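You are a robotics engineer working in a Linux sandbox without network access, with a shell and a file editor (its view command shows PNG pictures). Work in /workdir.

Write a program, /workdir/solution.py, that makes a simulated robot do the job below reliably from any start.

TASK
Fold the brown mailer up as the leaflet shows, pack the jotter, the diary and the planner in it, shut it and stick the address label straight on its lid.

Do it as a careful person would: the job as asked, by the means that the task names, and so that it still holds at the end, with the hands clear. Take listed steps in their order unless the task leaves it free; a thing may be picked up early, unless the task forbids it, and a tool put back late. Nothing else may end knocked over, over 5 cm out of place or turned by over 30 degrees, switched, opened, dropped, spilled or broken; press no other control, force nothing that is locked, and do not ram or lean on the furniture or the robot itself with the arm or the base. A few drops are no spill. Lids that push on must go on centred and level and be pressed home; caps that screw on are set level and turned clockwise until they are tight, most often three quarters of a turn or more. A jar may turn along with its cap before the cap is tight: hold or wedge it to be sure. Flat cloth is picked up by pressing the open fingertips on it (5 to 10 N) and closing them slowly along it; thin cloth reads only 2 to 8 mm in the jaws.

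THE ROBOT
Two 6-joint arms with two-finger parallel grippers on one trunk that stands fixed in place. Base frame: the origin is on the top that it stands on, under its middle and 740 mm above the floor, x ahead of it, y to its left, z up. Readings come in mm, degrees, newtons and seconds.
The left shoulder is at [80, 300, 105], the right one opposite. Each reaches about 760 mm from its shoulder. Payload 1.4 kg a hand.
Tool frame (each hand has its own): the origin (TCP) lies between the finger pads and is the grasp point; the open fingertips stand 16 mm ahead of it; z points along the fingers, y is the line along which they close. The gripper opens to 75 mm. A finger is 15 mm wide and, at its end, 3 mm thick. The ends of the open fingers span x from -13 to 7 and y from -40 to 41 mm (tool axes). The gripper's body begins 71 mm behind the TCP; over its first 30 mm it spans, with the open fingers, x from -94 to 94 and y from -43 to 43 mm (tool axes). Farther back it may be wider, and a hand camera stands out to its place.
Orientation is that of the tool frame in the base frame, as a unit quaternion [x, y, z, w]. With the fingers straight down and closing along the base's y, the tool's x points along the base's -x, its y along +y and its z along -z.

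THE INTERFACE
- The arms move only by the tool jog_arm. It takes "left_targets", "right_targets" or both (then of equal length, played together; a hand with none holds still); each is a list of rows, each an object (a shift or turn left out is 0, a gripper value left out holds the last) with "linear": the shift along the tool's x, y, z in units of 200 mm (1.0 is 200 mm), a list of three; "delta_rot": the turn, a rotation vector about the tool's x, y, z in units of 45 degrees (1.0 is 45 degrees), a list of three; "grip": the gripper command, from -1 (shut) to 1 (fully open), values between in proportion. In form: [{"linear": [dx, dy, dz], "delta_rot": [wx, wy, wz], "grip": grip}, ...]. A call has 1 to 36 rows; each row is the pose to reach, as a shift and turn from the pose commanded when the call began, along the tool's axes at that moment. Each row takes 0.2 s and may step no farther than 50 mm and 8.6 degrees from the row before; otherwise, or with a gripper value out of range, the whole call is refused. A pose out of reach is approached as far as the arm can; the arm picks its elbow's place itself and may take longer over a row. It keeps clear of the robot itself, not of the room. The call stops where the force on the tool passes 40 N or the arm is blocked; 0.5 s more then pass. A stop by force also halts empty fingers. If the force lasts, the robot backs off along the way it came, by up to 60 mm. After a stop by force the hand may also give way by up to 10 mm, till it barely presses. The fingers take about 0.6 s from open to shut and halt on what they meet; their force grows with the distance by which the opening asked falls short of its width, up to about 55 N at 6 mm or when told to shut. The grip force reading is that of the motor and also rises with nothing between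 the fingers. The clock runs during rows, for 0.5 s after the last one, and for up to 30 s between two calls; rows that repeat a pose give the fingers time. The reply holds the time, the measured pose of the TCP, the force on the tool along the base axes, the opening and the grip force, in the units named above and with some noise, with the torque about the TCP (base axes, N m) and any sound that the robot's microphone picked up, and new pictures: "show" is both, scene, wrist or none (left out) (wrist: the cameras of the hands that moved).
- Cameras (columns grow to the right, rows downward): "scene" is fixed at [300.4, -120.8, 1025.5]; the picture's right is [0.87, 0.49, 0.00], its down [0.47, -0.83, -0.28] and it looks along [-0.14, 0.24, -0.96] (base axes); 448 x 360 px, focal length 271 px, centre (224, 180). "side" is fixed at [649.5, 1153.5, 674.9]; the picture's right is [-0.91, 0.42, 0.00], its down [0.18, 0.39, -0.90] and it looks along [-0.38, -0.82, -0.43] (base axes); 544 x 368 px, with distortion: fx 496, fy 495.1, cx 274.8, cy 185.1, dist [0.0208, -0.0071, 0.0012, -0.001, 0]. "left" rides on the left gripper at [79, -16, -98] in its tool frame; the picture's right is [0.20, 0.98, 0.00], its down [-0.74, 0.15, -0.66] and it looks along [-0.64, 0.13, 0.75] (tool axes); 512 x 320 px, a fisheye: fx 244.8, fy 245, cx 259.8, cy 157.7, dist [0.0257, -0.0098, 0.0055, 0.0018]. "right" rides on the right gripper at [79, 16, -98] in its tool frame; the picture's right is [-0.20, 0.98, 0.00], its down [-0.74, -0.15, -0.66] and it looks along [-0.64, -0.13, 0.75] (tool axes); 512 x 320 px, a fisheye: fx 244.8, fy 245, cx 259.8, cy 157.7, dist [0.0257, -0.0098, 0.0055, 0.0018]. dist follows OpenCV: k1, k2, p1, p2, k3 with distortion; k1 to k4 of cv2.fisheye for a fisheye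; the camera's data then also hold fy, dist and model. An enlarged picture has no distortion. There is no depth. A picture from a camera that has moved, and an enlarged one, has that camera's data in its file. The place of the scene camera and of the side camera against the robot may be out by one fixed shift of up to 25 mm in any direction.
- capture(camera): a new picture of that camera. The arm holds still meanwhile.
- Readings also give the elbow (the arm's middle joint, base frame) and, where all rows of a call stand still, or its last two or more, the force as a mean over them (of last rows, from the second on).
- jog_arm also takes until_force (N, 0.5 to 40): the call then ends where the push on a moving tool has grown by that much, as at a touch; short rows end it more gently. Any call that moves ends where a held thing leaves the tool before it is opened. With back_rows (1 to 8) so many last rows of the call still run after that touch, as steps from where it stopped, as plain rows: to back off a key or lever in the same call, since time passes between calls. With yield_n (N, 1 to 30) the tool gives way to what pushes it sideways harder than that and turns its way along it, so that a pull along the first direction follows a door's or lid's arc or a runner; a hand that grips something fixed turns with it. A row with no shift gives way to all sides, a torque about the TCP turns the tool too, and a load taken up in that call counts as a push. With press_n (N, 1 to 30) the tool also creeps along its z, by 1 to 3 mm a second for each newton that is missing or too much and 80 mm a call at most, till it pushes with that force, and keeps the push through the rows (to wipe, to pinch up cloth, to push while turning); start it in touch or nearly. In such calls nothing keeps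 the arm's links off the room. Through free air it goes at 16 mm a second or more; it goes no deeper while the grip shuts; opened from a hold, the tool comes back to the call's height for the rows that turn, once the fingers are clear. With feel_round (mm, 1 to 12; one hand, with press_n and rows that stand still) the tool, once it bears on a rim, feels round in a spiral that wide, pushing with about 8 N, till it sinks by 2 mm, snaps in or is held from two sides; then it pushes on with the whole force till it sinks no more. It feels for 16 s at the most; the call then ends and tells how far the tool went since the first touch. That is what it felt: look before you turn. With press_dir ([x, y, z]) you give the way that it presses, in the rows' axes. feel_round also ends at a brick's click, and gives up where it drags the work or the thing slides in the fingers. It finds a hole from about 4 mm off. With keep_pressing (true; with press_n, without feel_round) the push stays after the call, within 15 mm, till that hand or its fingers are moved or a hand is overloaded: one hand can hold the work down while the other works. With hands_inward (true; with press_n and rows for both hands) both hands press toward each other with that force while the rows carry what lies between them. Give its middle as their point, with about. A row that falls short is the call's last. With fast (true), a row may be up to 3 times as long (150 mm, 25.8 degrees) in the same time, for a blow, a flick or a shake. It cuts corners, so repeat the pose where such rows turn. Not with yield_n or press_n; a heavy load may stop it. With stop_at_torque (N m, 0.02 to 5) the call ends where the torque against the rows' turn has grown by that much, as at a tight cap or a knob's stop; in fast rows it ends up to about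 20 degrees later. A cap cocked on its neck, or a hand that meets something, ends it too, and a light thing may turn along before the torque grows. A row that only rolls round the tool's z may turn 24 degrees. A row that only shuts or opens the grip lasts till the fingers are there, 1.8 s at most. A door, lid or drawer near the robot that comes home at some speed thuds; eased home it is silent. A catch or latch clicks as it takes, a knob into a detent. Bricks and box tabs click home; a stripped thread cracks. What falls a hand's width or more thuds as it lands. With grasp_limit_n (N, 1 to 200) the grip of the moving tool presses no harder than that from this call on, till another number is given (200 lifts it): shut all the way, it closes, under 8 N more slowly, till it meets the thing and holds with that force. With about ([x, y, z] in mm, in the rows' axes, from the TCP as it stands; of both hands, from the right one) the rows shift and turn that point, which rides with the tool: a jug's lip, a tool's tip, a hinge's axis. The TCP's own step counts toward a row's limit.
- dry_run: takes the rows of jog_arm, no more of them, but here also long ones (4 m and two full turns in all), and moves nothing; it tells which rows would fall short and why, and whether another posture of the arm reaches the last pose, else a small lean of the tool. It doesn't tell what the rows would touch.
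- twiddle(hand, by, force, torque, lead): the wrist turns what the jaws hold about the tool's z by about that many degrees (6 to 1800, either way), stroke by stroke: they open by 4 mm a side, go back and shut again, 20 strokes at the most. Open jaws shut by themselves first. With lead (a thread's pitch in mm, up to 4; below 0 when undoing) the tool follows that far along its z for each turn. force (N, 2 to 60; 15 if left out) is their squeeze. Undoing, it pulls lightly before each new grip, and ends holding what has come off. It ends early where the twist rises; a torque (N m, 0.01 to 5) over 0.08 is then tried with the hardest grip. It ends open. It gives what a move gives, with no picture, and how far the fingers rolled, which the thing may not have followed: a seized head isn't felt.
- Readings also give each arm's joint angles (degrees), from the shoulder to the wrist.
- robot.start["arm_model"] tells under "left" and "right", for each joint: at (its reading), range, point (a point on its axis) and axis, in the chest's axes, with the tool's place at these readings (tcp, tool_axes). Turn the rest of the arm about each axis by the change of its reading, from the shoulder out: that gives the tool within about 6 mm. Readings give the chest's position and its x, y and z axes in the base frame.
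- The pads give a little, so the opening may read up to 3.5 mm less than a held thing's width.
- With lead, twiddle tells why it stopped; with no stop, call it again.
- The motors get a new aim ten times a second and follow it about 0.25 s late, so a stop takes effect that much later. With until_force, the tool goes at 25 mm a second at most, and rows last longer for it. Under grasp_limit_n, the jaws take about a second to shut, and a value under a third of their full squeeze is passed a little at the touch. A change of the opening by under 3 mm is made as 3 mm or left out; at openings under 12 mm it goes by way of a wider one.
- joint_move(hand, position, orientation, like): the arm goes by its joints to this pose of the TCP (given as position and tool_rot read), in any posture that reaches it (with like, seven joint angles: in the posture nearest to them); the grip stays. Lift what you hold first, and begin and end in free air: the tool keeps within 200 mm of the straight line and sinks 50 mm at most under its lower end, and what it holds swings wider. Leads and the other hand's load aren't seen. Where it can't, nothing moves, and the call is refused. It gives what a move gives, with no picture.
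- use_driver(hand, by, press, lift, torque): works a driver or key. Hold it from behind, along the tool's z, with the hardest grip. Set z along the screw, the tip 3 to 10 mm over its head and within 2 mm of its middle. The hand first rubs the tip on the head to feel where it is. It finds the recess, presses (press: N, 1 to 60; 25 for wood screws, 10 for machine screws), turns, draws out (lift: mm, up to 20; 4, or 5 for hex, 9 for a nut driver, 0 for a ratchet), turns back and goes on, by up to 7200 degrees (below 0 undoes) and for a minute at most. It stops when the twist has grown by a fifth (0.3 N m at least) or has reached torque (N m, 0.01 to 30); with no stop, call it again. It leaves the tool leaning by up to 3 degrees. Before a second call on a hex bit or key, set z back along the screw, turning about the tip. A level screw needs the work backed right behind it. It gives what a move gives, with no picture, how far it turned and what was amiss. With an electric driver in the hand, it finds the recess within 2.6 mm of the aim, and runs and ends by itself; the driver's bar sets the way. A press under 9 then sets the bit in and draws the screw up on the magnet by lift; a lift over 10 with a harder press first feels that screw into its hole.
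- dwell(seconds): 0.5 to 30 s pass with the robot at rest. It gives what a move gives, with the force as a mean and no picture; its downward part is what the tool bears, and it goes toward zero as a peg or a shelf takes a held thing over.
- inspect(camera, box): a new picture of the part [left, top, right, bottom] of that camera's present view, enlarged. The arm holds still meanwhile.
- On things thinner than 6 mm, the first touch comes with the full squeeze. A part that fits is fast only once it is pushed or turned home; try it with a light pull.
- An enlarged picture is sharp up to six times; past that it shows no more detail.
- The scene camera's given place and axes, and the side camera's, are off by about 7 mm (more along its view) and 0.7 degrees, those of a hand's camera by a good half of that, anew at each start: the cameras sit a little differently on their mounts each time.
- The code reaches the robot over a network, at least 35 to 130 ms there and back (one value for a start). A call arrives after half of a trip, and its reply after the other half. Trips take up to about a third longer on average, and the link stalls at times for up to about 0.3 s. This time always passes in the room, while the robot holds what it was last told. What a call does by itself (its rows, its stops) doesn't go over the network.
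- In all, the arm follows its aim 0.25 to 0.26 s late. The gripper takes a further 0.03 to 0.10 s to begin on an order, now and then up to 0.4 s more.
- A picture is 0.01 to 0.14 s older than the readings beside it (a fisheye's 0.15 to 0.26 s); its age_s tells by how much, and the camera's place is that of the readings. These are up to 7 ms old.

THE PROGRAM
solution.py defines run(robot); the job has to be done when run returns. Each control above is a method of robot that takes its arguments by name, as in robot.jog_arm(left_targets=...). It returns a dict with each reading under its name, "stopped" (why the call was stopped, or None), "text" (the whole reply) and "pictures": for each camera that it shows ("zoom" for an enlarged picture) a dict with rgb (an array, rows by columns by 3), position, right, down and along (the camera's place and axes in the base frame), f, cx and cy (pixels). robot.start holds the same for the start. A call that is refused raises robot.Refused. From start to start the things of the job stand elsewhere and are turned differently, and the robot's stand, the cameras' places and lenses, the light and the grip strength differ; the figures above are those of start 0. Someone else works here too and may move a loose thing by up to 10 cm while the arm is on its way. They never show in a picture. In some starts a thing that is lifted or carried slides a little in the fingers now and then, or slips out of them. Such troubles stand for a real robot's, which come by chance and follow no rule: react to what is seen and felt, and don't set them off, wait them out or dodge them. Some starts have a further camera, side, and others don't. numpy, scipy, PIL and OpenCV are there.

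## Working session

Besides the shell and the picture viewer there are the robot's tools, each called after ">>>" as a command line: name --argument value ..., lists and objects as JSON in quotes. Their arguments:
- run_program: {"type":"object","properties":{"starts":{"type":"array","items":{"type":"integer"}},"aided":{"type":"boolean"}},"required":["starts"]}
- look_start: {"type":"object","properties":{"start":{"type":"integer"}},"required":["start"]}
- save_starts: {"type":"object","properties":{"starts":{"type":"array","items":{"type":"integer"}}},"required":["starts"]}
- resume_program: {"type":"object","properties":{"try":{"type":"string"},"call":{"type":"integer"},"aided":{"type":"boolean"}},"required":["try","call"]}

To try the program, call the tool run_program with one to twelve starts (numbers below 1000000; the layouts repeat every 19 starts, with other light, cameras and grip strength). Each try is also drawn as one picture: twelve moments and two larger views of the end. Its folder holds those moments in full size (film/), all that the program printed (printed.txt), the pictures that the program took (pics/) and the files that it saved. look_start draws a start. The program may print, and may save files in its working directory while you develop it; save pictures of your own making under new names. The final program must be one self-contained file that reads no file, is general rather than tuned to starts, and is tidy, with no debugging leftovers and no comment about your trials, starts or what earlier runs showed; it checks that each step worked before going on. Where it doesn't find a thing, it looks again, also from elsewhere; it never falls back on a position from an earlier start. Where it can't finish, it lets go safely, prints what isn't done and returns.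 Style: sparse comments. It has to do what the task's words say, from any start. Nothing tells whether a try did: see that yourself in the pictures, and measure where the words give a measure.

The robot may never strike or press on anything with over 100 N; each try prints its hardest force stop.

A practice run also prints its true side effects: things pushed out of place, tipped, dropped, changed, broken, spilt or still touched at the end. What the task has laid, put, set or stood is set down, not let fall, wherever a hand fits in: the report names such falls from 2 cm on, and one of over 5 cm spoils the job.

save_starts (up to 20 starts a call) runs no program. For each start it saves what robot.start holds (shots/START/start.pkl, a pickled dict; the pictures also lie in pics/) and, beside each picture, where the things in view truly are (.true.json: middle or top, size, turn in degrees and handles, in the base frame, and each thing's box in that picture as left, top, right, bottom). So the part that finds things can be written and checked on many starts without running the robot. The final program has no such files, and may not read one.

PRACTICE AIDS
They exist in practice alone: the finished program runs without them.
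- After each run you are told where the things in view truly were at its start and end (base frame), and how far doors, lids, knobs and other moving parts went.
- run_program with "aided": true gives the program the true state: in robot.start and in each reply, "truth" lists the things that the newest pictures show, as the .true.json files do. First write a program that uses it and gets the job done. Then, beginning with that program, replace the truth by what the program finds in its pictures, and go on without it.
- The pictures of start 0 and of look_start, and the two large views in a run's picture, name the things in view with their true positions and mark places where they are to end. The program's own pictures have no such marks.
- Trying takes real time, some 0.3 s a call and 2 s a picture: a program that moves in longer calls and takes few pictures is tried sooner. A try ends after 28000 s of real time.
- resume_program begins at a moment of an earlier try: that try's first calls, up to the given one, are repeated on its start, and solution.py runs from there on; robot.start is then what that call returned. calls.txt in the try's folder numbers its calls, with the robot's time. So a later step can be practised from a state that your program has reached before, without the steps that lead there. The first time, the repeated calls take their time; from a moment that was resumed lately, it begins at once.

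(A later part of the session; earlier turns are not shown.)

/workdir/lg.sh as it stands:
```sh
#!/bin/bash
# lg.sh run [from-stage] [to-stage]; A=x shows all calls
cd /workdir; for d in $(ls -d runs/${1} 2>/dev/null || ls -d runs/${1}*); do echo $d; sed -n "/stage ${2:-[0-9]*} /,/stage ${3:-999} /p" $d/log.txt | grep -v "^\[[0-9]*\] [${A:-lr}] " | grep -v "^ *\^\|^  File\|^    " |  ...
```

```bash
cd /workdir && cat src/eyes.py src/match.py src/fit.py
```

```text
ARM_ERRORS = np.array([1, 1.5, 1.5, 2, 3, 4, 7, 7, 5, 0.5, 0.8, 3, 3, 7, 0.4, 0.4, 0.4])
SCENE_ERRORS = vec(15, 15, 18, 0.7, 0.7, 0.7)


class Eyes:
    def __init__(self, rig):
        self.rig, pictures = rig, rig.start['pictures']
        self.grey = {name: colour_cast(pic['rgb']) for name, pic in pictures.items()}
        self.wide, self.scene_fix = View(pictures['scene']), np.eye(4)
        self.cameras = {arm: inv(arm.shown) @ View(pictures[arm.side]).T for arm in rig.arms}
        self.fixed = np.vstack([[(0, 0, 10, 58)], [(0, 0, z, 38) for z in range(30, 800, 35)], *rig.columns.values()])

    def scene(self, points=None, border=25, margin=8):
        """The scene camera's picture, enlarged around the points."""
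        if points is None:
            pic = self.rig.call('capture', camera='scene')['pictures']['scene']
        else:
            uv = self.wide.project(points, self.scene_fix @ self.wide.T)
            size = vec(*self.wide.card.shape[::-1])
            half = size * np.clip(((np.ptp(uv, axis=0) + border * self.wide.f / 500) / size).max(), 1 / 6, 1) / 2
            centre = np.clip((uv.min(0) + uv.max(0)) / 2, half, size - half)
            box = np.r_[centre - half, centre + half].round().astype(int).tolist()
            pic = self.rig.call('inspect', camera='scene', box=box)['pictures']['zoom']
        view = View(pic, self.grey['scene'])
        view.T = self.scene_fix @ view.given
        view.hide(np.vstack([self.fixed] + [arm.balls() + (0, 0, 0, margin) for arm in self.rig.arms]))
        return view

    def hand(self, arm):
        view = View(self.rig.call('capture', camera=arm.side)['pictures'][arm.side], self.grey[arm.side])
        view.arm, view.q, view.T = arm, arm.q, self.camera(arm, arm.q)
        own = moved(arm.T, hand_balls(arm.side, arm.opening)[:26]) + (0, 0, 0, 3)
        view.hide(np.vstack([self.fixed, own, arm.other.balls() + (0, 0, 0, 8)]))
        return view

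    def camera(self, arm, q):
        return arm.forward(q) @ self.cameras[arm] @ arm.mount

    def postures(self, arm, point, slants, scatter, above=(0, 0), aside=0):
        """Free postures in which the hand camera sees the point, so many degrees off the picture's middle."""
        random = np.random.default_rng(0)
        angles = random.uniform((0, slants[0], 0, 200, -scatter, -scatter), (360, slants[1], 360, 400, scatter, scatter), (20000, 6))
        C = np.tile(np.eye(4), (len(angles), 1, 1))
        C[:, :3, :3] = Rot.from_euler('ZYZ', angles[:, :3], degrees=True).as_matrix() @ DOWN
        C[:, :3, 3] = point + np.c_[angles[:, 4:], np.zeros(len(C))] - angles[:, 3:4] * C[:, :3, 2]
        off = random.uniform((-aside, above[0]), (aside, above[1]), (len(C), 2))
        C[:, :3, :3] = C[:, :3, :3] @ Rot.from_euler('YX', -off, degrees=True).as_matrix()
        T = C @ inv(self.cameras[arm])
        q, margin = arm.solve(T)
        q = q[(margin > 8) & (T[:, 2, 3] > 70) & (T[:, 2, 2] < 0) & (T[:, 0, 3] > 170) & (C[:, 2, 3] > 130)][:400]
        return q[arm.clearance(q, self.rig.solids()) > 38] if len(q) else q

    def peer(self, arm, points, slants=(0, 55), aside=45):
        """The hand camera's pictures of these places."""
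        for point in points:
            for q in sorted(self.postures(arm, point, slants, 0, (12, 22), aside), key=lambda q: np.linalg.norm((q - arm.q) * arm.SPEED))[:3]:
                try:
                    arm.travel(arm.forward(q), 75)
                except Trouble:
                    continue
                yield self.hand(arm)
                break

    def viewpoints(self, arm, point, count):
        """Poses, as unlike as may be, from which the hand camera looks down at the blank."""
        q = self.postures(arm, point, (0, 65), 70)
        picked = [arm.q]
        for _ in range(min(count, len(q))):
            picked.append(q[np.linalg.norm((q[:, None] - picked) * (2, 1, 1, 1, 1, 0.5), axis=2).min(1).argmax()])
        todo, at = picked[1:], arm.q
        while todo:
            at = todo.pop(int(np.argmin([np.linalg.norm((p - at) * arm.SPEED) for p in todo])))
            yield arm.forward(at)

    def adjust(self, M, scene, sights, u):
        """Fits the errors of both arms and of the cameras so that all pictures of the flat blank agree."""
        def take(u):
            for arm, p in zip(self.rig.arms, u[:34].reshape(2, -1) * ARM_ERRORS):
                arm.offsets, arm.mount = p[:6], pose(p[11:14], from_rotvec(p[14:]))
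                arm.place = pose(arm.kin.foot + p[6:9], from_rotvec((*p[9:11], 0))) @ pose(-arm.kin.foot)
            self.scene_fix = nudged(scene.view.given, u[34:40] * SCENE_ERRORS) @ inv(scene.view.given)
            return M @ flat_pose(*u[40:] * self.freedom)

        def errors(u):
            poses = dict.fromkeys(PANELS, take(u))
            parts = [e.errors(self.camera(e.view.arm, e.view.q), poses) for e in sights]
            return np.concatenate([tamed(e, 2) / 5 for e in parts]
                                  + [tamed(scene.errors(self.scene_fix @ scene.view.given, poses), 1) / 1.5, u])

        u = descend(errors, u, 12, 0.002)
        return u, take(u)

    freedom = vec(50, 50, 10)

    def table_edge(self, views):
        """Where, ahead of the robot, all pictures show a straight border in the table's plane."""
        xs, ys = np.arange(280.0, 480.0), np.arange(-250.0, 500.0, 5)
        best = []
        for slant in np.linspace(-0.024, 0.024, 9):
            grid = np.stack(np.broadcast_arrays(xs[:, None] + slant * (ys - 100), ys, 0.0), -1)
            score = np.zeros(len(xs) - 4)
            for view in views:
                uv = view.project(grid)
                light, seen = view.sample(view.light, uv), view.sample(view.clear * (view.card < 0.3), uv) > 0.9
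                step = np.clip(light[4:] - light[:-4], -0.15, 0.15) * (seen[4:] & seen[:-4])
                score += np.abs(step.reshape(len(score), -1, 10).sum(2)).sum(1)
            best.append(((score - np.median(score)).max(), xs[score.argmax() + 2]))
        return max(best)[1]
BOOK = vec(54, 85, 16)
BOOK_BALLS = np.array([(x, y, 8, 12) for x in (-17, 17) for y in (-32, 0, 32)], float)
COVERS = {'jotter': (-0.35, 0.32), 'diary': (0.36, 0.30), 'planner': (0.35, -0.23)}
SPINE = (0.1, -0.4)
LABEL = (-40, 40, -29, 29)
FEEDER = (-103, 14, -59, 59)


def match(view, image, plane, inner, outer, reach, yaws, step, holes):
    """The pose in the plane at which the image is highest in the inner rectangle over the rest of the outer ones."""
    def grid(half):
        t = np.arange(-math.ceil(half / step), math.ceil(half / step) + 1) * float(step)
        return np.stack([*np.meshgrid(t, t, indexing='ij'), np.zeros((len(t), len(t)))], -1)

    def cover(P, x0, x1, y0, y1):
        depth = np.minimum(np.minimum(P[..., 0] - x0, x1 - P[..., 0]), np.minimum(P[..., 1] - y0, y1 - P[..., 1]))
        return np.clip(depth / step + 0.5, 0, 1).astype(np.float32)

    def mean(mask):
        visible = cv2.matchTemplate(seen, mask, cv2.TM_CCORR)
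        return cv2.matchTemplate(values, mask, cv2.TM_CCORR) / np.maximum(visible, 1), visible / mask.sum()

    near, places = grid(1.3 * np.abs(outer).max()), grid(reach)
    uv = view.project(apply(plane, grid(near.max() + places.max())))
    seen = view.sample(view.clear, uv)
    values = cv2.morphologyEx(view.sample(np.float32(image), uv), cv2.MORPH_CLOSE, np.ones((int(holes / step) | 1,) * 2)) * seen
    best = -9, None
    for yaw in yaws:
        P = near @ rot(EZ, yaw)
        mask = cover(P, *inner)
        (high, a), (low, b) = mean(mask), mean(np.max([cover(P, *r) for r in outer], 0) - mask)
        score = np.where((a > 0.65) & (b > 0.4), high - low, -9)
        at = np.unravel_index(score.argmax(), score.shape)
        if score[at] > best[0]:
            best = score[at], plane @ flat_pose(*places[at][:2], yaw)
    return best


def likeness(view, tint):
    along = view.tint @ np.float32(unit(tint))
    across = np.abs(view.tint @ np.float32(unit(tint)[::-1] * (1, -1)))
    return np.clip(np.minimum((along - 0.18) / 0.12, (0.45 * along - across) / 0.05), 0, 1)


def spot_book(view, name, near, reach, least, others=()):
    """The book's pose within reach of the given one, or None."""
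    cover = likeness(view, COVERS[name])
    if name == 'diary':
        cover *= np.clip((view.tint[..., 0] - 0.24) / 0.08, 0, 1)
    spine, top = 0.7 * likeness(view, SPINE), pose((0, 0, 13))
    for T in others:
        corners = view.project(apply(T @ top, [(-30, -46, 0), (30, -46, 0), (30, 46, 0), (-30, 46, 0)]))
        cv2.fillConvexPoly(spine, np.clip(corners, -5e3, 5e3).astype(np.int32), 0)
    image = np.maximum(cover, spine)
    T = near @ top
    for reach, yaws, step in ((reach, range(0, 180, 10), 4), (8, range(-10, 11, 2), 1.5)):
        score, T = match(view, image, T, (-27, 27, -43, 43), [(-35, 35, -51, 51)], reach, yaws, step, 30)
        spot_book.score = score
        if score < 0.3:
            return None
    return T @ inv(top) if score > least else None


def spot_label(view, near, reach, turn, outer, contrast):
    """The white label, on its feeder or on whatever else is darker."""
    T = near
    for reach, yaws, step in ((reach, range(-turn, turn + 1, 6), 4), (8, range(-6, 7), 1)):
        score, T = match(view, view.light, T, LABEL, outer + [(-46, 46, -35, 35)], reach, yaws, step, 10)
        spot_label.score = score
        if score < contrast:
            return None
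        outer = []
    return T
def silhouette(view, C, M, folds, shrink):
    """The mailer as the camera at C would see it, in a picture made so many times smaller."""
    h, w = view.card.shape
    image = np.zeros((h, w), np.uint8)
    for name, T in panel_poses(M, folds).items():
        uv = np.clip(view.project(apply(T, CORNERS[name]), C), -2e3, 2e3)
        cv2.fillPoly(image, [np.round(uv * 16).astype(np.int32)], 255, cv2.LINE_AA, 4)
    return reduced(image, shrink).astype(np.float32) / 255


def reduced(image, shrink):
    return cv2.resize(image, None, fx=1 / shrink, fy=1 / shrink, interpolation=cv2.INTER_AREA)


def align(view, state, n, blurs=(20, 10, 4)):
    """Lays the silhouette on the brown in the picture. state(u) gives camera, mailer and folds for n unit errors."""
    u = np.zeros(n)
    for blur in blurs:
        shrink = max(2, blur // 2)
        card, clear = reduced(view.card, shrink), reduced(view.clear, shrink)

        def errors(u):
            image = (silhouette(view, *state(u), shrink) - card) * clear
            return np.r_[cv2.GaussianBlur(image, (0, 0), blur / shrink).ravel() * shrink / 8, 0.5 * u]

        u = descend(errors, u, 8, 0.05 + blur / 100)
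    return u


def descend(errors, u, rounds, step):
    e = errors(u)
    for _ in range(rounds):
        J = np.column_stack([(errors(u + d) - e) / step for d in step * np.eye(len(u))])
        move = -np.linalg.solve(J.T @ J, J.T @ e)
        trials = [(errors(u + k * move), k) for k in (0.5, 1, 2)]
        better, k = min(trials, key=lambda t: t[0] @ t[0])
        if better @ better >= e @ e:
            break
        u, e = u + k * move, better
        if np.abs(k * move).max() < 0.02:
            break
    return u


def misfit(view, M, folds):
    """The share of the mailer's silhouette on which picture and model disagree."""
    model, clear = silhouette(view, view.T, M, folds, 2), reduced(view.clear, 2)
    near = cv2.dilate(model, np.ones((21, 21)))
    return ((np.abs(model - reduced(view.card, 2)) * near * clear).sum() + 300) / ((model * clear).sum() + 300)


def first_card(poses, eye, P):
    """How far beyond each point the ray from the eye first meets card: below 0 in front of it, inf for none."""
    rays = P - eye
    length = np.linalg.norm(rays, axis=1)
    nearest = np.full(len(P), np.inf)
    for name, T in poses.items():
        e, d = apply(inv(T), eye), rays @ T[:3, :3]
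        t = (CARD / 2 - e[2]) / np.where(np.abs(d[:, 2]) < 1e-6, 1e-6, d[:, 2])
        hit = inside(PANELS[name][3], e + t[:, None] * d) & (t > 0)
        nearest = np.where(hit, np.minimum(nearest, (t - 1) * length), nearest)
    return nearest


class Edges:
    """The mailer's outline against what is not card, as expected in a view and as found there."""

    def __init__(self, view, C, M, folds, reach):
        self.view, eye, poses = view, C[:3, 3], panel_poses(M, folds)
        local, owner, P, N, along = [], [], [], [], []
        for i, (name, T) in enumerate(poses.items()):
            points, normals, _ = RIMS[name]
            e = apply(inv(T), eye)
            points = points + np.outer((((e - points) * normals).sum(1) > 0) != (e[2] > CARD / 2), CARD * EZ)
            local.append(points)
            owner += [i] * len(points)
            P.append(apply(T, points))
            N.append(normals @ T[:3, :3].T)
            along.append(np.cross(normals, EZ) @ T[:3, :3].T)
        local, owner, P, N, along = np.vstack(local), np.array(owner), np.vstack(P), np.vstack(N), np.vstack(along)
        out = np.cross(along, P - eye)
        out *= (np.sign((out * N).sum(1)) / np.linalg.norm(out, axis=1))[:, None]
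        keep = np.isinf(first_card(poses, eye, P + 2.5 * out)) & np.isinf(first_card(poses, eye, P + 6 * out))
        keep &= np.isfinite(first_card(poses, eye, P - 5 * out))
        uv = view.project(P, C)
        n = view.project(P + along, C) - uv
        n = n[:, ::-1] * (1, -1) / (np.linalg.norm(n, axis=1)[:, None] + 1e-9)
        scale = ((view.project(P + out, C) - uv) * n).sum(1)
        n *= np.sign(scale)[:, None]
        keep &= view.sample(view.clear, uv[:, None] + np.array([-4, 0, 4])[:, None] * n[:, None]).min(1) > 0.9
        self.expected, t = int(keep.sum()), np.arange(-reach - 2, reach + 2.1, 0.5)
        line = uv[:, None] + t[:, None] * n[:, None]
        brown = np.clip(view.sample(view.brown, line), -0.2, 1.3)
        drop, t = (brown[:, :-8] - brown[:, 8:]) * (view.sample(view.clear, line[:, 4:-4]) > 0.9), t[4:-4]
        at = (drop * (1 - 0.3 * (t / reach) ** 2)).argmax(1)
        peak = drop[np.arange(len(at)), at]
        weight = np.maximum(drop - 0.6 * peak[:, None], 0) * (np.abs(t - t[at, None]) < 3) + 1e-9
        keep &= peak > 0.35
        self.found = (uv + ((weight * t).sum(1) / weight.sum(1))[:, None] * n)[keep]
        self.local, self.owner, self.normals, self.scale = local[keep], owner[keep], n[keep], np.abs(scale[keep])

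    def errors(self, C, poses):
        """In pixels."""
        T = np.array(list(poses.values()))[self.owner]
        P = np.einsum('nij,nj->ni', T[:, :3, :3], self.local) + T[:, :3, 3]
        return ((self.view.project(P, C) - self.found) * self.normals).sum(1)


def tamed(e, scale):
    return np.sign(e) * scale * np.sqrt(np.log1p((e / scale) ** 2))


def refine(view, state, u, reaches=(8, 4, 3)):
    for reach in reaches:
        edges = Edges(view, *state(u), reach)

        def errors(u):
            C, M, folds = state(u)
            return np.r_[tamed(edges.errors(C, panel_poses(M, folds)), reach / 4) / 2, u]

        u = descend(errors, u, 5, 0.002)
    C, M, folds = state(u)
    edges.good = int((np.abs(edges.errors(C, panel_poses(M, folds))) < 1.3).sum())
    return u, edges


def nudged(T, u):
    return pose(T[:3, 3] + u[:3], from_rotvec(u[3:]) @ T[:3, :3])


def fit_mailer(view, M, folds, slack, loose):
    """The misfit, pose and folds of the mailer in a picture. slack (six figures) and loose (by crease) tell how far they may be out."""
    spread, start = np.r_[slack, list(loose.values())], np.array([folds.get(name, 0.0) for name in loose])
    axes = np.eye(len(spread))

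    def state(u):
        d = u * spread
        return view.T, M @ pose(d[:3], from_rotvec(d[3:6])), {**folds, **dict(zip(loose, start + d[6:]))}

    def aligned(u, which, blurs):
        return u + align(view, lambda v: state(u + v @ axes[which]), len(axes[which]), blurs) @ axes[which]

    if slack[0] > 20:
        guesses = [aligned(turn * axes[5], [0, 1, 5], (40, 20, 8)) for turn in (0, -1.5, 1.5)]
        guesses = [min(guesses, key=lambda u: misfit(view, *state(u)[1:]))]
    else:
        guesses = [0 * spread, aligned(0 * spread, [0, 1, 5], (8, 4))]
    guesses += [aligned(guesses[-1] + turn * axes[6:7].sum(0), spread > 4, (8, 4)) for turn in (0, -1.5, 1.5)[:3 if spread[6:].max(initial=0) > 4 else 1]]
    fits = [state(refine(view, state, u)[0])[1:] for u in guesses]
    return min(((misfit(view, *fit), *fit) for fit in fits), key=lambda fit: fit[0])
```

```bash
cd /workdir && cat src/base.py src/mailer.py src/camera.py src/dev.py src/dev2.py devlib.py
```

```text
import math
import re
from contextlib import suppress
from itertools import product
import numpy as np
import cv2
from scipy.spatial.transform import Rotation as Rot
from scipy.optimize import least_squares

EX, EY, EZ = np.eye(3)
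DOWN = np.diag([-1.0, 1.0, -1.0])
JOINTS = [0, 1, 3, 4, 5, 6]


def vec(*a):
    return np.array(a, float)


def unit(v):
    v = np.asarray(v, float)
    return v / np.linalg.norm(v)


def rot(axis, deg):
    x, y, z = axis
    c, s = math.cos(math.radians(deg)), math.sin(math.radians(deg))
    k = 1 - c
    return np.array([[c + x * x * k, x * y * k - z * s, x * z * k + y * s],
                     [x * y * k + z * s, c + y * y * k, y * z * k - x * s],
                     [x * z * k - y * s, y * z * k + x * s, c + z * z * k]])


def rotvec(R):
    return np.degrees(Rot.from_matrix(R).as_rotvec())


def from_rotvec(w):
    a = float(np.linalg.norm(w))
    return rot(np.asarray(w) / a, a) if a > 1e-9 else np.eye(3)


def pose(p=(0, 0, 0), R=None):
    T = np.eye(4)
    T[:3, 3] = p
    if R is not None:
        T[:3, :3] = R
    return T


def inv(T):
    return pose(-T[:3, :3].T @ T[:3, 3], T[:3, :3].T)


def apply(T, P):
    return np.asarray(P, float) @ T[:3, :3].T + T[:3, 3]


def hinge(point, axis, deg):
    R = rot(axis, deg)
    return pose(point - R @ point, R)


def blend(A, B, t):
    w = rotvec(A[:3, :3].T @ B[:3, :3])
    return pose(A[:3, 3] + t * (B[:3, 3] - A[:3, 3]), A[:3, :3] @ from_rotvec(t * w))


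def gap(A, B):
    return np.linalg.norm(A[:3, 3] - B[:3, 3]), np.linalg.norm(rotvec(A[:3, :3].T @ B[:3, :3]))


def wrap(a, period=360.0):
    return (a + period / 2) % period - period / 2


def aim(z, x=None, y=None):
    """Tool axes with the fingers along z, and x or y as near as may be to the one given."""
    z = unit(z)
    if x is not None:
        y = unit(np.cross(z, x))
    x = unit(np.cross(y, z))
    return np.column_stack([x, np.cross(z, x), z])


def shift(T, d):
    return pose(T[:3, 3] + d, T[:3, :3])


def flat_pose(x, y, yaw, z=0.0):
    return pose((x, y, z), rot(EZ, yaw))


def heading(v):
    return math.degrees(math.atan2(v[1], v[0]))


def yaw_of(T):
    return heading(T[:3, 1]) - 90


def toward(az, lean, roll=0):
    """Fingers leaning from straight down toward an azimuth; at roll 0 the camera trails them."""
    return rot(EZ, az) @ rot(EY, -lean) @ DOWN @ rot(EZ, roll)


def tip_at(p, R, part=(-2, 0, 16)):
    return pose(np.asarray(p, float) - R @ np.asarray(part, float), R)
CARD = 3.0
BROWN = vec(0.16, 0.22)


def mirrored(half):
    return half + [(x, -y) for x, y in half[::-1]]


def mailer_panels():
    """Each panel: its parent, its crease (a point, and the axis that folds it in) and its outline on the flat blank."""
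    notch = [(124 - 11 * math.cos(a), 11 * math.sin(a)) for a in np.radians([15, 45, 70, 90])]
    round_end = [(-275 - 22 * math.sin(a), 60.3 + 22 * math.cos(a)) for a in np.radians([90, 68, 45, 22, 0])]
    wing = [(-126.5, 87.5), (-128, 96), (-132, 105), (-139, 114.5), (-149, 124), (-162, 134.5), (-176, 143),
            (-212, 143), (-232, 87.5)]
    ear = [(62, 95), (122, 95), (119.5, 125), (105.5, 149.5), (65.5, 149.5), (62, 146)]
    inner = [(56.2, 169.8), (53.3, 233), (42, 233), (41, 235.7), (22, 235.7), (21, 233)]
    inner += [(-x, y) for x, y in inner[::-1]]
    panels = {
        'base': (None, None, None, mirrored([(-59, 98), (59, 98)])),
        'front': ('base', (59, 0), -EY, mirrored(notch + [(124, 95), (59, 95)])),
        'back': ('base', (-59, 0), EY, mirrored([(-124, 95), (-59, 95)])),
        'lid': ('back', (-124, 0), EY, mirrored([(-239, 87.5), (-124, 87.5)])),
        'tuck': ('lid', (-239, 0), EY, mirrored(round_end + [(-239, 82.3)])),
    }
    for s, tag in ((1, '+'), (-1, '-')):
        for name, parent, y, outline in (
                ('front ear', 'front', 95, ear),
                ('back ear', 'back', 95, [(-x, y) for x, y in ear]),
                ('wing', 'lid', 87.5, wing),
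                ('outer', 'base', 98, [(-60.5, 98), (60.5, 98), (60.5, 163.3), (-60.5, 163.3)]),
                ('top', 'outer' + tag, 163.3, [(-56.5, 163.3), (56.5, 163.3), (56.5, 169.8), (-56.5, 169.8)]),
                ('inner', 'top' + tag, 169.8, inner)):
            panels[name + tag] = (parent, (0, s * y), s * EX, [(u, s * v) for u, v in outline])
    return panels


PANELS = mailer_panels()


def panel_poses(M, folds):
    """Where each panel's flat coordinates lie, for the mailer's pose M and the creases' angles."""
    out = {}
    for name, (parent, point, axis, _) in PANELS.items():
        out[name] = M if parent is None else out[parent] @ hinge(vec(*point, CARD / 2), axis, folds.get(name, 0.0))
    return out


def inside(outline, P):
    """Which of the points lie within the outline."""
    hit = np.zeros(P.shape[:-1], bool)
    for (x0, y0), (x1, y1) in zip(outline, outline[1:] + outline[:1]):
        if y0 != y1:
            hit ^= ((y0 > P[..., 1]) != (y1 > P[..., 1])) & (P[..., 0] < x0 + (P[..., 1] - y0) * (x1 - x0) / (y1 - y0))
    return hit


def rim(name, spacing):
    """Points along a panel's outline, with outward normals."""
    outline = np.array(PANELS[name][3], float)
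    after = np.roll(outline, -1, 0)
    turn = np.sign(np.sum(outline[:, 0] * after[:, 1] - outline[:, 1] * after[:, 0]))
    points, normals = [], []
    for a, b in zip(outline, after):
        length = np.linalg.norm(b - a)
        n = max(1, round(length / spacing))
        for t in (np.arange(n) + 0.5) / n:
            points.append([*(a + t * (b - a)), 0])
            normals.append(turn * vec(b[1] - a[1], a[0] - b[0], 0) / length)
    return np.array(points), np.array(normals)


def cut_edges(name):
    """The part of a panel's rim that is cut, not creased."""
    points, normals = rim(name, 5)
    cut = np.ones(len(points), bool)
    for other, (parent, _, axis, outline) in PANELS.items():
        if name == parent or other == PANELS[name][0]:
            cut &= ~inside(outline, points + normals)
    return points, normals, cut


RIMS = {name: cut_edges(name) for name in PANELS}
CORNERS = {name: np.array([(*p, CARD / 2) for p in stepped_outline]) for name, stepped_outline in
           ((name, [a + t * (b - a) for a, b in zip(np.array(p[3], float), np.roll(p[3], -1, 0))
                    for t in np.arange(0, 1, 1 / math.ceil(np.linalg.norm(b - a) / 30))]) for name, p in PANELS.items())}


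def crease_frame(M, folds, name):
    """On the crease: x leads from the parent out into the unfolded panel, y is the way it folds, z runs along."""
    parent, point, axis, _ = PANELS[name]
    return panel_poses(M, folds)[parent] @ pose((*point, CARD / 2), np.column_stack([np.cross(EZ, axis), EZ, axis]))
def log_colour(rgb):
    """Red over green, green over blue, and brightness, all as logarithms."""
    f = np.log(cv2.GaussianBlur(np.asarray(rgb, np.float32), (0, 0), 0.8) + 8)
    return np.dstack([f[..., 0] - f[..., 1], f[..., 1] - f[..., 2], f[..., 1]])


def colour_cast(rgb):
    tints = log_colour(rgb)[..., :2].reshape(-1, 2)
    grey = np.zeros(2)
    for reach in (0.16, 0.1, 0.06):
        grey = np.median(tints[np.linalg.norm(tints - grey, axis=1) < reach], 0)
    return grey


class View:
    """A picture with its camera. T takes camera axes (right, down, along) to the base frame."""

    def __init__(self, pic, grey=(0, 0)):
        self.rgb = np.asarray(pic['rgb'])
        axes = np.column_stack([pic['right'], pic['down'], pic['along']])
        self.T = self.given = pose(pic['position'], Rot.from_matrix(axes).as_matrix())
        self.f = vec(pic['f'], pic.get('fy', pic['f']))
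        self.c = vec(pic['cx'], pic['cy']) - 0.5
        self.model, self.dist = pic.get('model'), pic.get('dist')
        colour = log_colour(self.rgb)
        self.tint, self.light = colour[..., :2] - np.float32(grey), np.ascontiguousarray(colour[..., 2])
        self.brown = self.tint @ np.float32(BROWN / (BROWN @ BROWN))
        astray = np.abs(self.tint @ np.float32(unit(BROWN[::-1] * (1, -1))))
        self.card = np.clip(np.minimum((self.brown - 0.35) / 0.35, (0.11 - astray) / 0.04), 0, 1)
        self.clear = (self.rgb.max(2) > 14).astype(np.float32)

    def project(self, P, T=None):
        p = apply(inv(self.T if T is None else T), P)
        x, y, z = p[..., 0], p[..., 1], p[..., 2]
        if self.model == 'fisheye':
            r = np.hypot(x, y) + 1e-9
            a = np.minimum(np.arctan2(r, z), 1.6)
            k = a * (1 + sum(d * a ** (2 * i + 2) for i, d in enumerate(self.dist))) / r
            u, v = k * x, k * y
        else:
            u, v = x / np.maximum(z, 1), y / np.maximum(z, 1)
        return np.stack([u, v], -1) * self.f + self.c

    def sample(self, image, uv):
        uv = np.clip(uv, -1e4, 1e4).astype(np.float32)
        flat = uv.reshape(-1, uv.shape[-2], 2)
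        return cv2.remap(image, flat[..., 0], flat[..., 1], cv2.INTER_LINEAR).reshape(uv.shape[:-1] + image.shape[2:])

    def hide(self, balls):
        """Marks what lies behind the balls as not seen."""
        turn = np.linspace(0, 2 * math.pi, 12, endpoint=False)[:, None]
        for *centre, r in balls:
            ray = centre - self.T[:3, 3]
            if ray @ self.T[:3, 2] > r:
                a = unit(np.cross(ray, self.T[:3, 0]))
                ring = centre + r * (np.cos(turn) * a + np.sin(turn) * np.cross(unit(ray), a))
                cv2.fillConvexPoly(self.clear, np.clip(self.project(ring), -5e3, 5e3).round().astype(np.int32), 0)
import pickle, io, os, time


class Recorder:
    def __init__(self, robot):
        self.r = robot
        self.start = robot.start
        self.Refused = robot.Refused
        self.log = [('start', {}, self.slim(robot.start))]
        self.last = robot.start
        self.n = 0
        self.out = open('log.txt', 'w')

    def slim(self, r):
        r = dict(r)
        if r.get('pictures'):
            r['pictures'] = {c: {k: v for k, v in p.items() if k != 'rgb'} for c, p in r['pictures'].items()}
        return r

    def __getattr__(self, name):
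        def call(**kw):
            self.n += 1
            r = getattr(self.r, name)(**kw)
            self.log.append((name, kw, self.slim(r)))
            self.last = r
            return r
        return call

    def say(self, *a):
        print(f'[{self.n + OFFSET}]', *[np.round(x, 1).tolist() if isinstance(x, np.ndarray) else round(x, 1) if isinstance(x, float) else x for x in a], file=self.out, flush=True)

    def close(self):
        pickle.dump(self.log, open('log.pkl', 'wb'))
        self.out.close()


def short_truth(r):
    out = []
    for t in r.get('truth', []):
        n = t['name']
        if n == 'brown mailer':
            out.insert(0, f"M{[int(v) for v in t['centre']]} yaw{t['yaw']:.0f} tilt{t['tilt']}")
        elif n.startswith('brown mailer') and 'now' in t:
            if abs(t['now']) > 0.6:
                out.append(''.join(w[0] for w in n.split()[2:]).upper() + f"={t['now']:.0f}")
    return ' '.join(out)
import base64, traceback
TRUE_NAMES = {'front wall': 'front', 'back wall': 'back', 'lid': 'lid', 'tuck': 'tuck', 'lid tuck': 'tuck', 'tuck flap': 'tuck'}
for _w, _s in (('right', '+'), ('left', '-')):
    for _a, _b in (('front ear', 'front ear'), ('back ear', 'back ear'), ('outer wall', 'outer'), ('wall top', 'top'), ('inner wall', 'inner'), ('lid wing', 'wing')):
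        TRUE_NAMES[f'{_w} {_a}'] = _b + _s


def true_state(truth, M0, folds0):
    folds, lines, centre, yaw = dict(folds0), [], None, None
    for t in truth:
        n = t['name']
        if n == 'brown mailer':
            centre, yaw = np.array(t['centre']), t['yaw'] - 90
        elif n.startswith('brown mailer') and 'now' in t:
            k = TRUE_NAMES.get(n[13:]) or ('tuck' if 'tuck' in n else 'lid')
            folds[k] = t['now']
            lines.append((k, np.array(t['pivot']), np.array(t['axis'])))

    seen = [l[0] for l in lines]
    hidden = sorted({PANELS[k][0] for k in seen} | {PANELS[PANELS[k][0]][0] for k in seen if PANELS[k][0] != 'base'} - {'base'})
    hidden = [k for k in hidden if k not in seen and k != 'base']
    start = np.array([folds.get(k, 0.0) for k in hidden])

    def make(p):
        folds.update(zip(hidden, start + p[6:]))
        return pose(p[:3], from_rotvec(p[3:6]) @ M0[:3, :3])

    def errors(p):
        M = make(p)
        P = panel_poses(M, folds)
        out = [0.01 * (p[:3] - M0[:3, 3]), 0.01 * p[3:6], 0.03 * p[6:]]
        if centre is not None:
            out.append(apply(M, (0, 0, 1.5)) - centre)
        for k, pivot, axis in lines:
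            parent, point, a, _ = PANELS[k]
            a = P[parent][:3, :3] @ a
            out += [np.cross(apply(P[parent], (*point, 1.5)) - pivot, a), 80 * (a - axis)]
        return np.concatenate(out)
    fit = least_squares(errors, np.r_[M0[:3, 3], np.full(3 + len(hidden), 0.01)], loss='soft_l1')
    return make(fit.x), folds, seen + hidden



def brief(folds, names=None):
    return ' '.join(f"{''.join(w[0] for w in k.split())}{k[-1] if k[-1] in '+-' else ''}={v:.0f}".replace('t=', 'tk=') for k, v in folds.items() if abs(v) > 2 and (names is None or k in names))


def where(M):
    tilt = rotvec(level(M)[:3, :3].T @ M[:3, :3])
    return f'({M[0, 3]:.0f},{M[1, 3]:.0f},{M[2, 3]:.0f}) {wrap(yaw_of(M)):.0f} t{tilt[0]:.0f},{tilt[1]:.0f}'


class DevJob(Job):
    def __init__(self, robot):
        self.say, self.shots, self.gauge = robot.say, [], np.eye(4)
        super().__init__(robot)

    def note(self, *a):
        self.say('#', *a)

    def call(self, name, **kw):
        r = super().call(name, **kw)
        if r.get('truth'):
            self.truth = r['truth']
        if name in ('jog_arm', 'joint_move'):
            extra = {k[:20]: str(v)[:90] for k, v in r.items() if not k.startswith(('left_', 'right_', 'stops so', 'stopped in', 'chest', 'text', 'truth', 'pictures', 'clock', 'left joints', 'right joints')) and v}
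            for h in self.arms:
                if h.side + '_targets' in kw or kw.get('hand') == h.side:
                    self.say('!' if extra else h.side[0], r['clock'], np.round(h.T[:3, 3]).astype(int), 'e', np.round(h.T[:3, 3] - h.goal[:3, 3]).astype(int), round(gap(h.T, h.goal)[1]), 'F', np.round(h.force).astype(int), 'o', h.opening, extra or '')
        return r

    def thing(self, name):
        return next((t for t in getattr(self, 'truth', ()) if t['name'] == name), None)

    def survey(self):
        super().survey()
        t = self.thing('brown mailer')
        if t:
            self.gauge = self.M @ inv(flat_pose(*t['centre'][:2], t['yaw'] - 90))
        self.note('gauge', where(self.gauge))

    def book_error(self, name, T):
        t = self.thing(name)
        return t and T is not None and where(inv(self.gauge @ flat_pose(*t['centre'][:2], t['yaw'])) @ T)

    def label_error(self):
        t = self.thing('address label')
        return t and where(inv(self.gauge @ flat_pose(*t['centre'][:2], t['yaw'] - 90, 75)) @ self.label)

    def look(self, *free, **kw):
        before = self.M, dict(self.folds)
        super().look(*free, **kw)
        if not hasattr(self, 'truth') or not self.thing('brown mailer'):
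            return self.note('look', self.robot.n + OFFSET + 1, 'is', where(self.M), self.miss * 100)
        M, folds, names = true_state(self.truth, inv(self.gauge) @ self.M, self.folds)
        M, view = self.gauge @ M, self.last_view
        off = {k: self.folds.get(k, 0) - folds[k] for k in names if k in self.creases and 'ear' not in k and abs(self.folds.get(k, 0) - folds[k]) > 4}
        self.note('look', self.robot.n + OFFSET + 1, 'was', where(before[0]), 'is', where(M), brief(folds, names), f'| m{self.miss * 100:.0f} err', where(inv(M) @ self.M), brief(off))
        self.shots.append(dict(n=self.robot.n + OFFSET + 1, stage=self.stage, T=view.T, clear=np.packbits(view.clear > .5), grey=self.eyes.grey['scene'], before=before, M=M, folds=dict(folds), names=names, free=free, tilted=kw.get('tilted'), got=(self.M, dict(self.folds))))

    def picture(self, border):
        self.last_view = super().picture(border)
        return self.last_view

    KEEP = ('offsets', 'place', 'mount', 'told', 'goal', 'load', 'bears', 'shown', 'q', 'opening', 'force')

    def state(self):
        own = {k: v for k, v in self.__dict__.items() if k not in ('robot', 'start', 'left', 'right', 'arms', 'eyes', 'say', 'last_view', 'shots', 'reply', 'truth', 'feet')}
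        return pickle.dumps((own, [{k: getattr(a, k) for k in self.KEEP} for a in self.arms], self.eyes.scene_fix))

    def restore(self, data):
        own, arms, self.eyes.scene_fix = pickle.loads(data)
        self.__dict__.update(own)
        for a, d in zip(self.arms, arms):
            a.__dict__.update(d)


def run(robot):
    rec = Recorder(robot)
    saved, job = {}, None
    if RESUME:
        rec.start = pickle.loads(base64.b64decode(FIRST))
        for p in rec.start['pictures'].values():
            p['rgb'] = cv2.imdecode(p['rgb'], 1)
    try:
        job = DevJob(rec)
        if RESUME:
            job.restore(base64.b64decode(RESUME))
        for i, (step, *args) in enumerate(job.steps()):
            if i < BEGIN:
                continue
            saved[i] = (rec.n + OFFSET, job.state())
            if i >= END:
                break
            job.stage = step.__name__ + str([a for a in args if not isinstance(a, Arm)] or '')
            rec.say('#### stage', i, job.stage, time.strftime('%H:%M:%S'))
            step(*args)
        else:
            saved[i + 1] = (rec.n + OFFSET, job.state())
    except Exception:
        rec.say('#', traceback.format_exc()[-500:], time.strftime('%H:%M:%S'))
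        print('EXC')
    finally:
        first = {k: v for k, v in rec.start.items() if k != 'truth'}
        first['pictures'] = {c: {**p, 'rgb': cv2.imencode('.jpg', np.asarray(p['rgb']))[1]} for c, p in first['pictures'].items()}
        pickle.dump((saved, first, job.shots if job else []), open('ck.pkl', 'wb'))
        rec.close()
import json,pickle,glob,sys,os
from PIL import Image
for _f in ("base","kin","model","solids","mailer","camera","fit","match","arm","eyes","job","dev","dev2"): exec(open(f'/workdir/src/{_f}.py').read())
def load(f):
    f=f[:-4] if f.endswith('.png') else f
    c=json.load(open(f+'.json')); c['rgb']=np.array(Image.open(f+'.png').convert('RGB')); return View(c)
def save(im,f='v/a.png'): Image.fromarray(im).save(f)
def tile(ims,cols):
    h=max(i.shape[0] for i in ims); w=max(i.shape[1] for i in ims)
    out=np.zeros((h*((len(ims)+cols-1)//cols),w*cols,3),'u1')
    for k,i in enumerate(ims): out[k//cols*h:k//cols*h+i.shape[0],k%cols*w:k%cols*w+i.shape[1]]=i if i.ndim==3 else i[...,None]
    return out
def truth0(i):
    T={}
    for f in glob.glob(f'/workdir/shots/{i}/pics/*.true.json'):
        for t in json.load(open(f))['things']: T.setdefault(t['name'],t)
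    return T
def true_M(i):
    T=truth0(i); c=np.array(T['brown mailer']['centre'][:2]); return pose((*c,0),rot(EZ,T['brown mailer']['yaw']-90))
np.set_printoptions(precision=1,suppress=True,linewidth=200)
def overlay(v,C,M,folds,edges=None,k=1):
    im=(v.rgb*(0.6+0.4*v.clear[...,None])).astype('u1'); im=cv2.resize(im,None,fx=k,fy=k,interpolation=cv2.INTER_CUBIC)
    for n,T in panel_poses(M,folds).items():
        cv2.polylines(im,[np.round(((np.clip(v.project(apply(T,CORNERS[n]),C),-2e3,2e3)+.5)*k-.5)*16).astype('i4')],True,(0,255,255),1,cv2.LINE_AA,4)
    if edges is not None:
        for a,b in (edges.found+.5)*k: cv2.circle(im,(int(a),int(b)),1,(255,0,0),-1)
    return im
def job_at(run, stage):
    """A job restored from a checkpoint, with no robot."""
    d=(glob.glob(f'/workdir/runs/{run}') or sorted(glob.glob(f'/workdir/runs/{run}*')))[-1]; saved,first,shots=pickle.load(open(d+'/ck.pkl','rb'))
    for p in first['pictures'].values(): p['rgb']=cv2.imdecode(p['rgb'],1)
    class R: start=first; say=print
    j=DevJob(R()); j.restore(saved[stage][1]); j.shots=shots; j.dir=d
    return j
def why(j, arm, G, opening=None, skip=()):
    """margin, and the nearest things"""
    q,m=arm.solve(G); b=arm.balls(q,opening); S=j.solids()
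    names=['pole','polefoot','rear','tall','table','low','feeder']+list(j.books)+list(PANELS)
    g=dict(zip(names,solid_gaps(S,b))); g['own']=ball_gap(b[:-16],j.columns[arm.side]); g['other']=ball_gap(b,arm.other.balls())
    return round(float(m)), [(k,round(float(v))) for k,v in sorted(g.items(),key=lambda t:t[1]) if k not in skip][:4]

def part(b): return ['tip','fin','fin','wedge','fin2','wedge','wedge'][b%7] if b<14 else 'body%d'%((b-14)//4) if b<26 else ['m1','m2','m3','stalk','stalk','cam'][b-26] if b<32 else 'up' if b<38 else 'fore' if b<45 else ['link3','wrist','swing'][b-45]
def pairs(a,b,n=4):
    d=np.linalg.norm(a[:,None,:3]-b[None,:,:3],axis=-1)-a[:,None,3]-b[None,:,3]; out={}
    for k in np.argsort(d.ravel())[:200]:
        i,j=np.unravel_index(k,d.shape); out.setdefault((part(i),part(j)),round(d[i,j]))
    return list(out.items())[:n]
def read_balls(j,arm,r):
    arm.read(r); return np.vstack([moved(arm.shown,hand_balls(arm.side,arm.opening)),link_balls(arm.kin,arm.q)])
def pics(run,kind='zoom'):
    """log index -> picture file"""
    d=sorted(glob.glob(f'/workdir/runs/{run}'))[-1]; saved,_,shots=pickle.load(open(d+'/ck.pkl','rb')); L=pickle.load(open(d+'/log.pkl','rb')); off=saved[min(saved)][0]
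    fs=sorted([f for f in glob.glob(d+'/pics/*.png') if not os.path.basename(f).startswith('000')],key=lambda z:int(os.path.basename(z).split('_')[0]))
    calls=[i for i,l in enumerate(L) if l[0] in('inspect','capture')]
    return {i+off:f for i,f in zip(calls,fs[len(fs)-len(calls):])}
def near(P,n): return P[min(P,key=lambda k:(abs(k-n),k))]
def img(f): return np.array(Image.open(f).convert('RGB'))
# builds the list of looks with truth: lookset(runs) -> dicts with view
def lookset(*runs):
    out=[]
    for run in runs:
      for d in sorted(glob.glob(f'/workdir/runs/{run}*')):
        if not os.path.exists(d+'/ck.pkl'): continue
        saved,_,shots=pickle.load(open(d+'/ck.pkl','rb')); L=pickle.load(open(d+'/log.pkl','rb'))
        off=saved[min(saved)][0]
        zs=[(z,json.load(open(z[:-4]+'.json'))) for z in sorted(glob.glob(d+'/pics/*zoom.png'),key=lambda z:int(os.path.basename(z).split('_')[0]))]
        calls=[i for i,l in enumerate(L) if l[0]=='inspect']; zs=zs[len(zs)-len(calls):]
        for s in shots:
            i=s['n']-off-1
            if i not in calls: continue
            z,c=zs[calls.index(i)]
            if abs(c['cx']-L[i][2]['pictures']['zoom']['cx'])>.2: print('mismatch',d,s['n']); continue
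            out.append({**s,'file':z,'run':os.path.basename(d)})
    return out
def view_of(s):
    c=json.load(open(s['file'][:-4]+'.json')); c['rgb']=np.array(Image.open(s['file']).convert('RGB')); v=View(c,s['grey']); v.T=s['T']
    v.clear=np.unpackbits(s['clear'])[:v.card.size].reshape(v.card.shape).astype('f4'); return v
```

```bash
cd /workdir && ls runs | tail -15; A=x W=200 N=60 ./lg.sh 079_start10 25 27
```

```text
078_start15
078_start2
078_start4
079_start10
079_start11
079_start13
079_start14
079_start15
079_start16
079_start17
079_start2
079_start3
079_start5
079_start6
079_start9
runs/079_start10
[392] stage 25 set_for_closing 20:42:01
[393] r 1167.9 [498, -234, 172] e [-2, 36, -18] 2 F [3, 0, 1] o 60.3 
[394] r 1168.8 [499, -272, 187] e [-1, -2, -3] 1 F [1, 0, 0] o 60.3 
[395] r 1169.9 [500, -271, 191] e [0, -1, 1] 0 F [1, 0, 1] o 60.3 
[396] l 1171.7 [349, 181, 47] e [0, 1, 1] 1 F [-1, 0, 0] o 2.0 
[397] l 1172.7 [349, 181, 47] e [0, 1, 1] 1 F [-2, 0, -1] o 21.1 
[398] l 1174.1 [349, 182, 101] e [0, 1, -1] 0 F [-2, 0, -1] o 21.1 
[399] l 1179.3 [469, 539, 189] e [-1, -1, -1] 0 F [-6, -4, -3] o 21.1 
[399] stage 26 shut 20:42:21
[400] look (294,155,1) 24 f=89 | m5 err (-1,-1,-1) -0 
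[401] l 1180.8 [469, 539, 189] e [-1, -1, -1] 0 F [0, 0, 1] o 74.8 
[402] l 1188.3 [261, 169, 219] e [5, -4, 6] 2 F [1, 0, 2] o 74.8 
[403] l 1189.3 [259, 172, 215] e [3, -1, 2] 1 F [0, 0, 3] o 74.6 
[404] l 1190.3 [257, 171, 214] e [1, -2, 1] 0 F [1, -1, 4] o 74.6 
[405] in place 8.91 8.42 1.3
[406] l 1192.0 [291, 172, 196] e [9, 12, 11] 5 F [0, 4, 14] o 73.8 
[407] l 1196.2 [284, 170, 136] e [-5, 6, -6] 2 F [0, 0, 0] o 40.3 
[408] l 1202.0 [310, 187, 82] e [-13, 9, -10] 3 F [3, 0, 1] o 34.3 
[409] l 1205.0 [313, 189, 63] e [-13, 9, -10] 3 F [2, -1, 1] o 46.3 
[411] l 1227.2 [315, 189, 78] e [-12, 9, -10] 3 F [0, 0, -2] o 46.3 
[412] l 1229.2 [317, 186, 129] e [-10, 6, -9] 3 F [-1, 1, -1] o 46.3 
[413] l 1234.3 [469, 541, 191] e [-1, 1, 1] 0 F [-3, -3, -2] o 46.3 
[414] look (240,120,0) 32 b=90 l=9 w-=103 | m6 err (-2,0,-0) -1 
[415] r 1235.7 [500, -271, 191] e [0, -1, 1] 0 F [0, 0, 0] o 75.0 
[416] r 1240.4 [234, -98, 173] e [2, 0, 0] 0 F [2, -1, 1] o 75.0 
[418] r 1245.2 [498, -269, 190] e [-2, 1, 0] 0 F [-3, 0, -1] o 75.0 
[418] lid 10.1
[418] stage 27 turn_box 20:42:56
```

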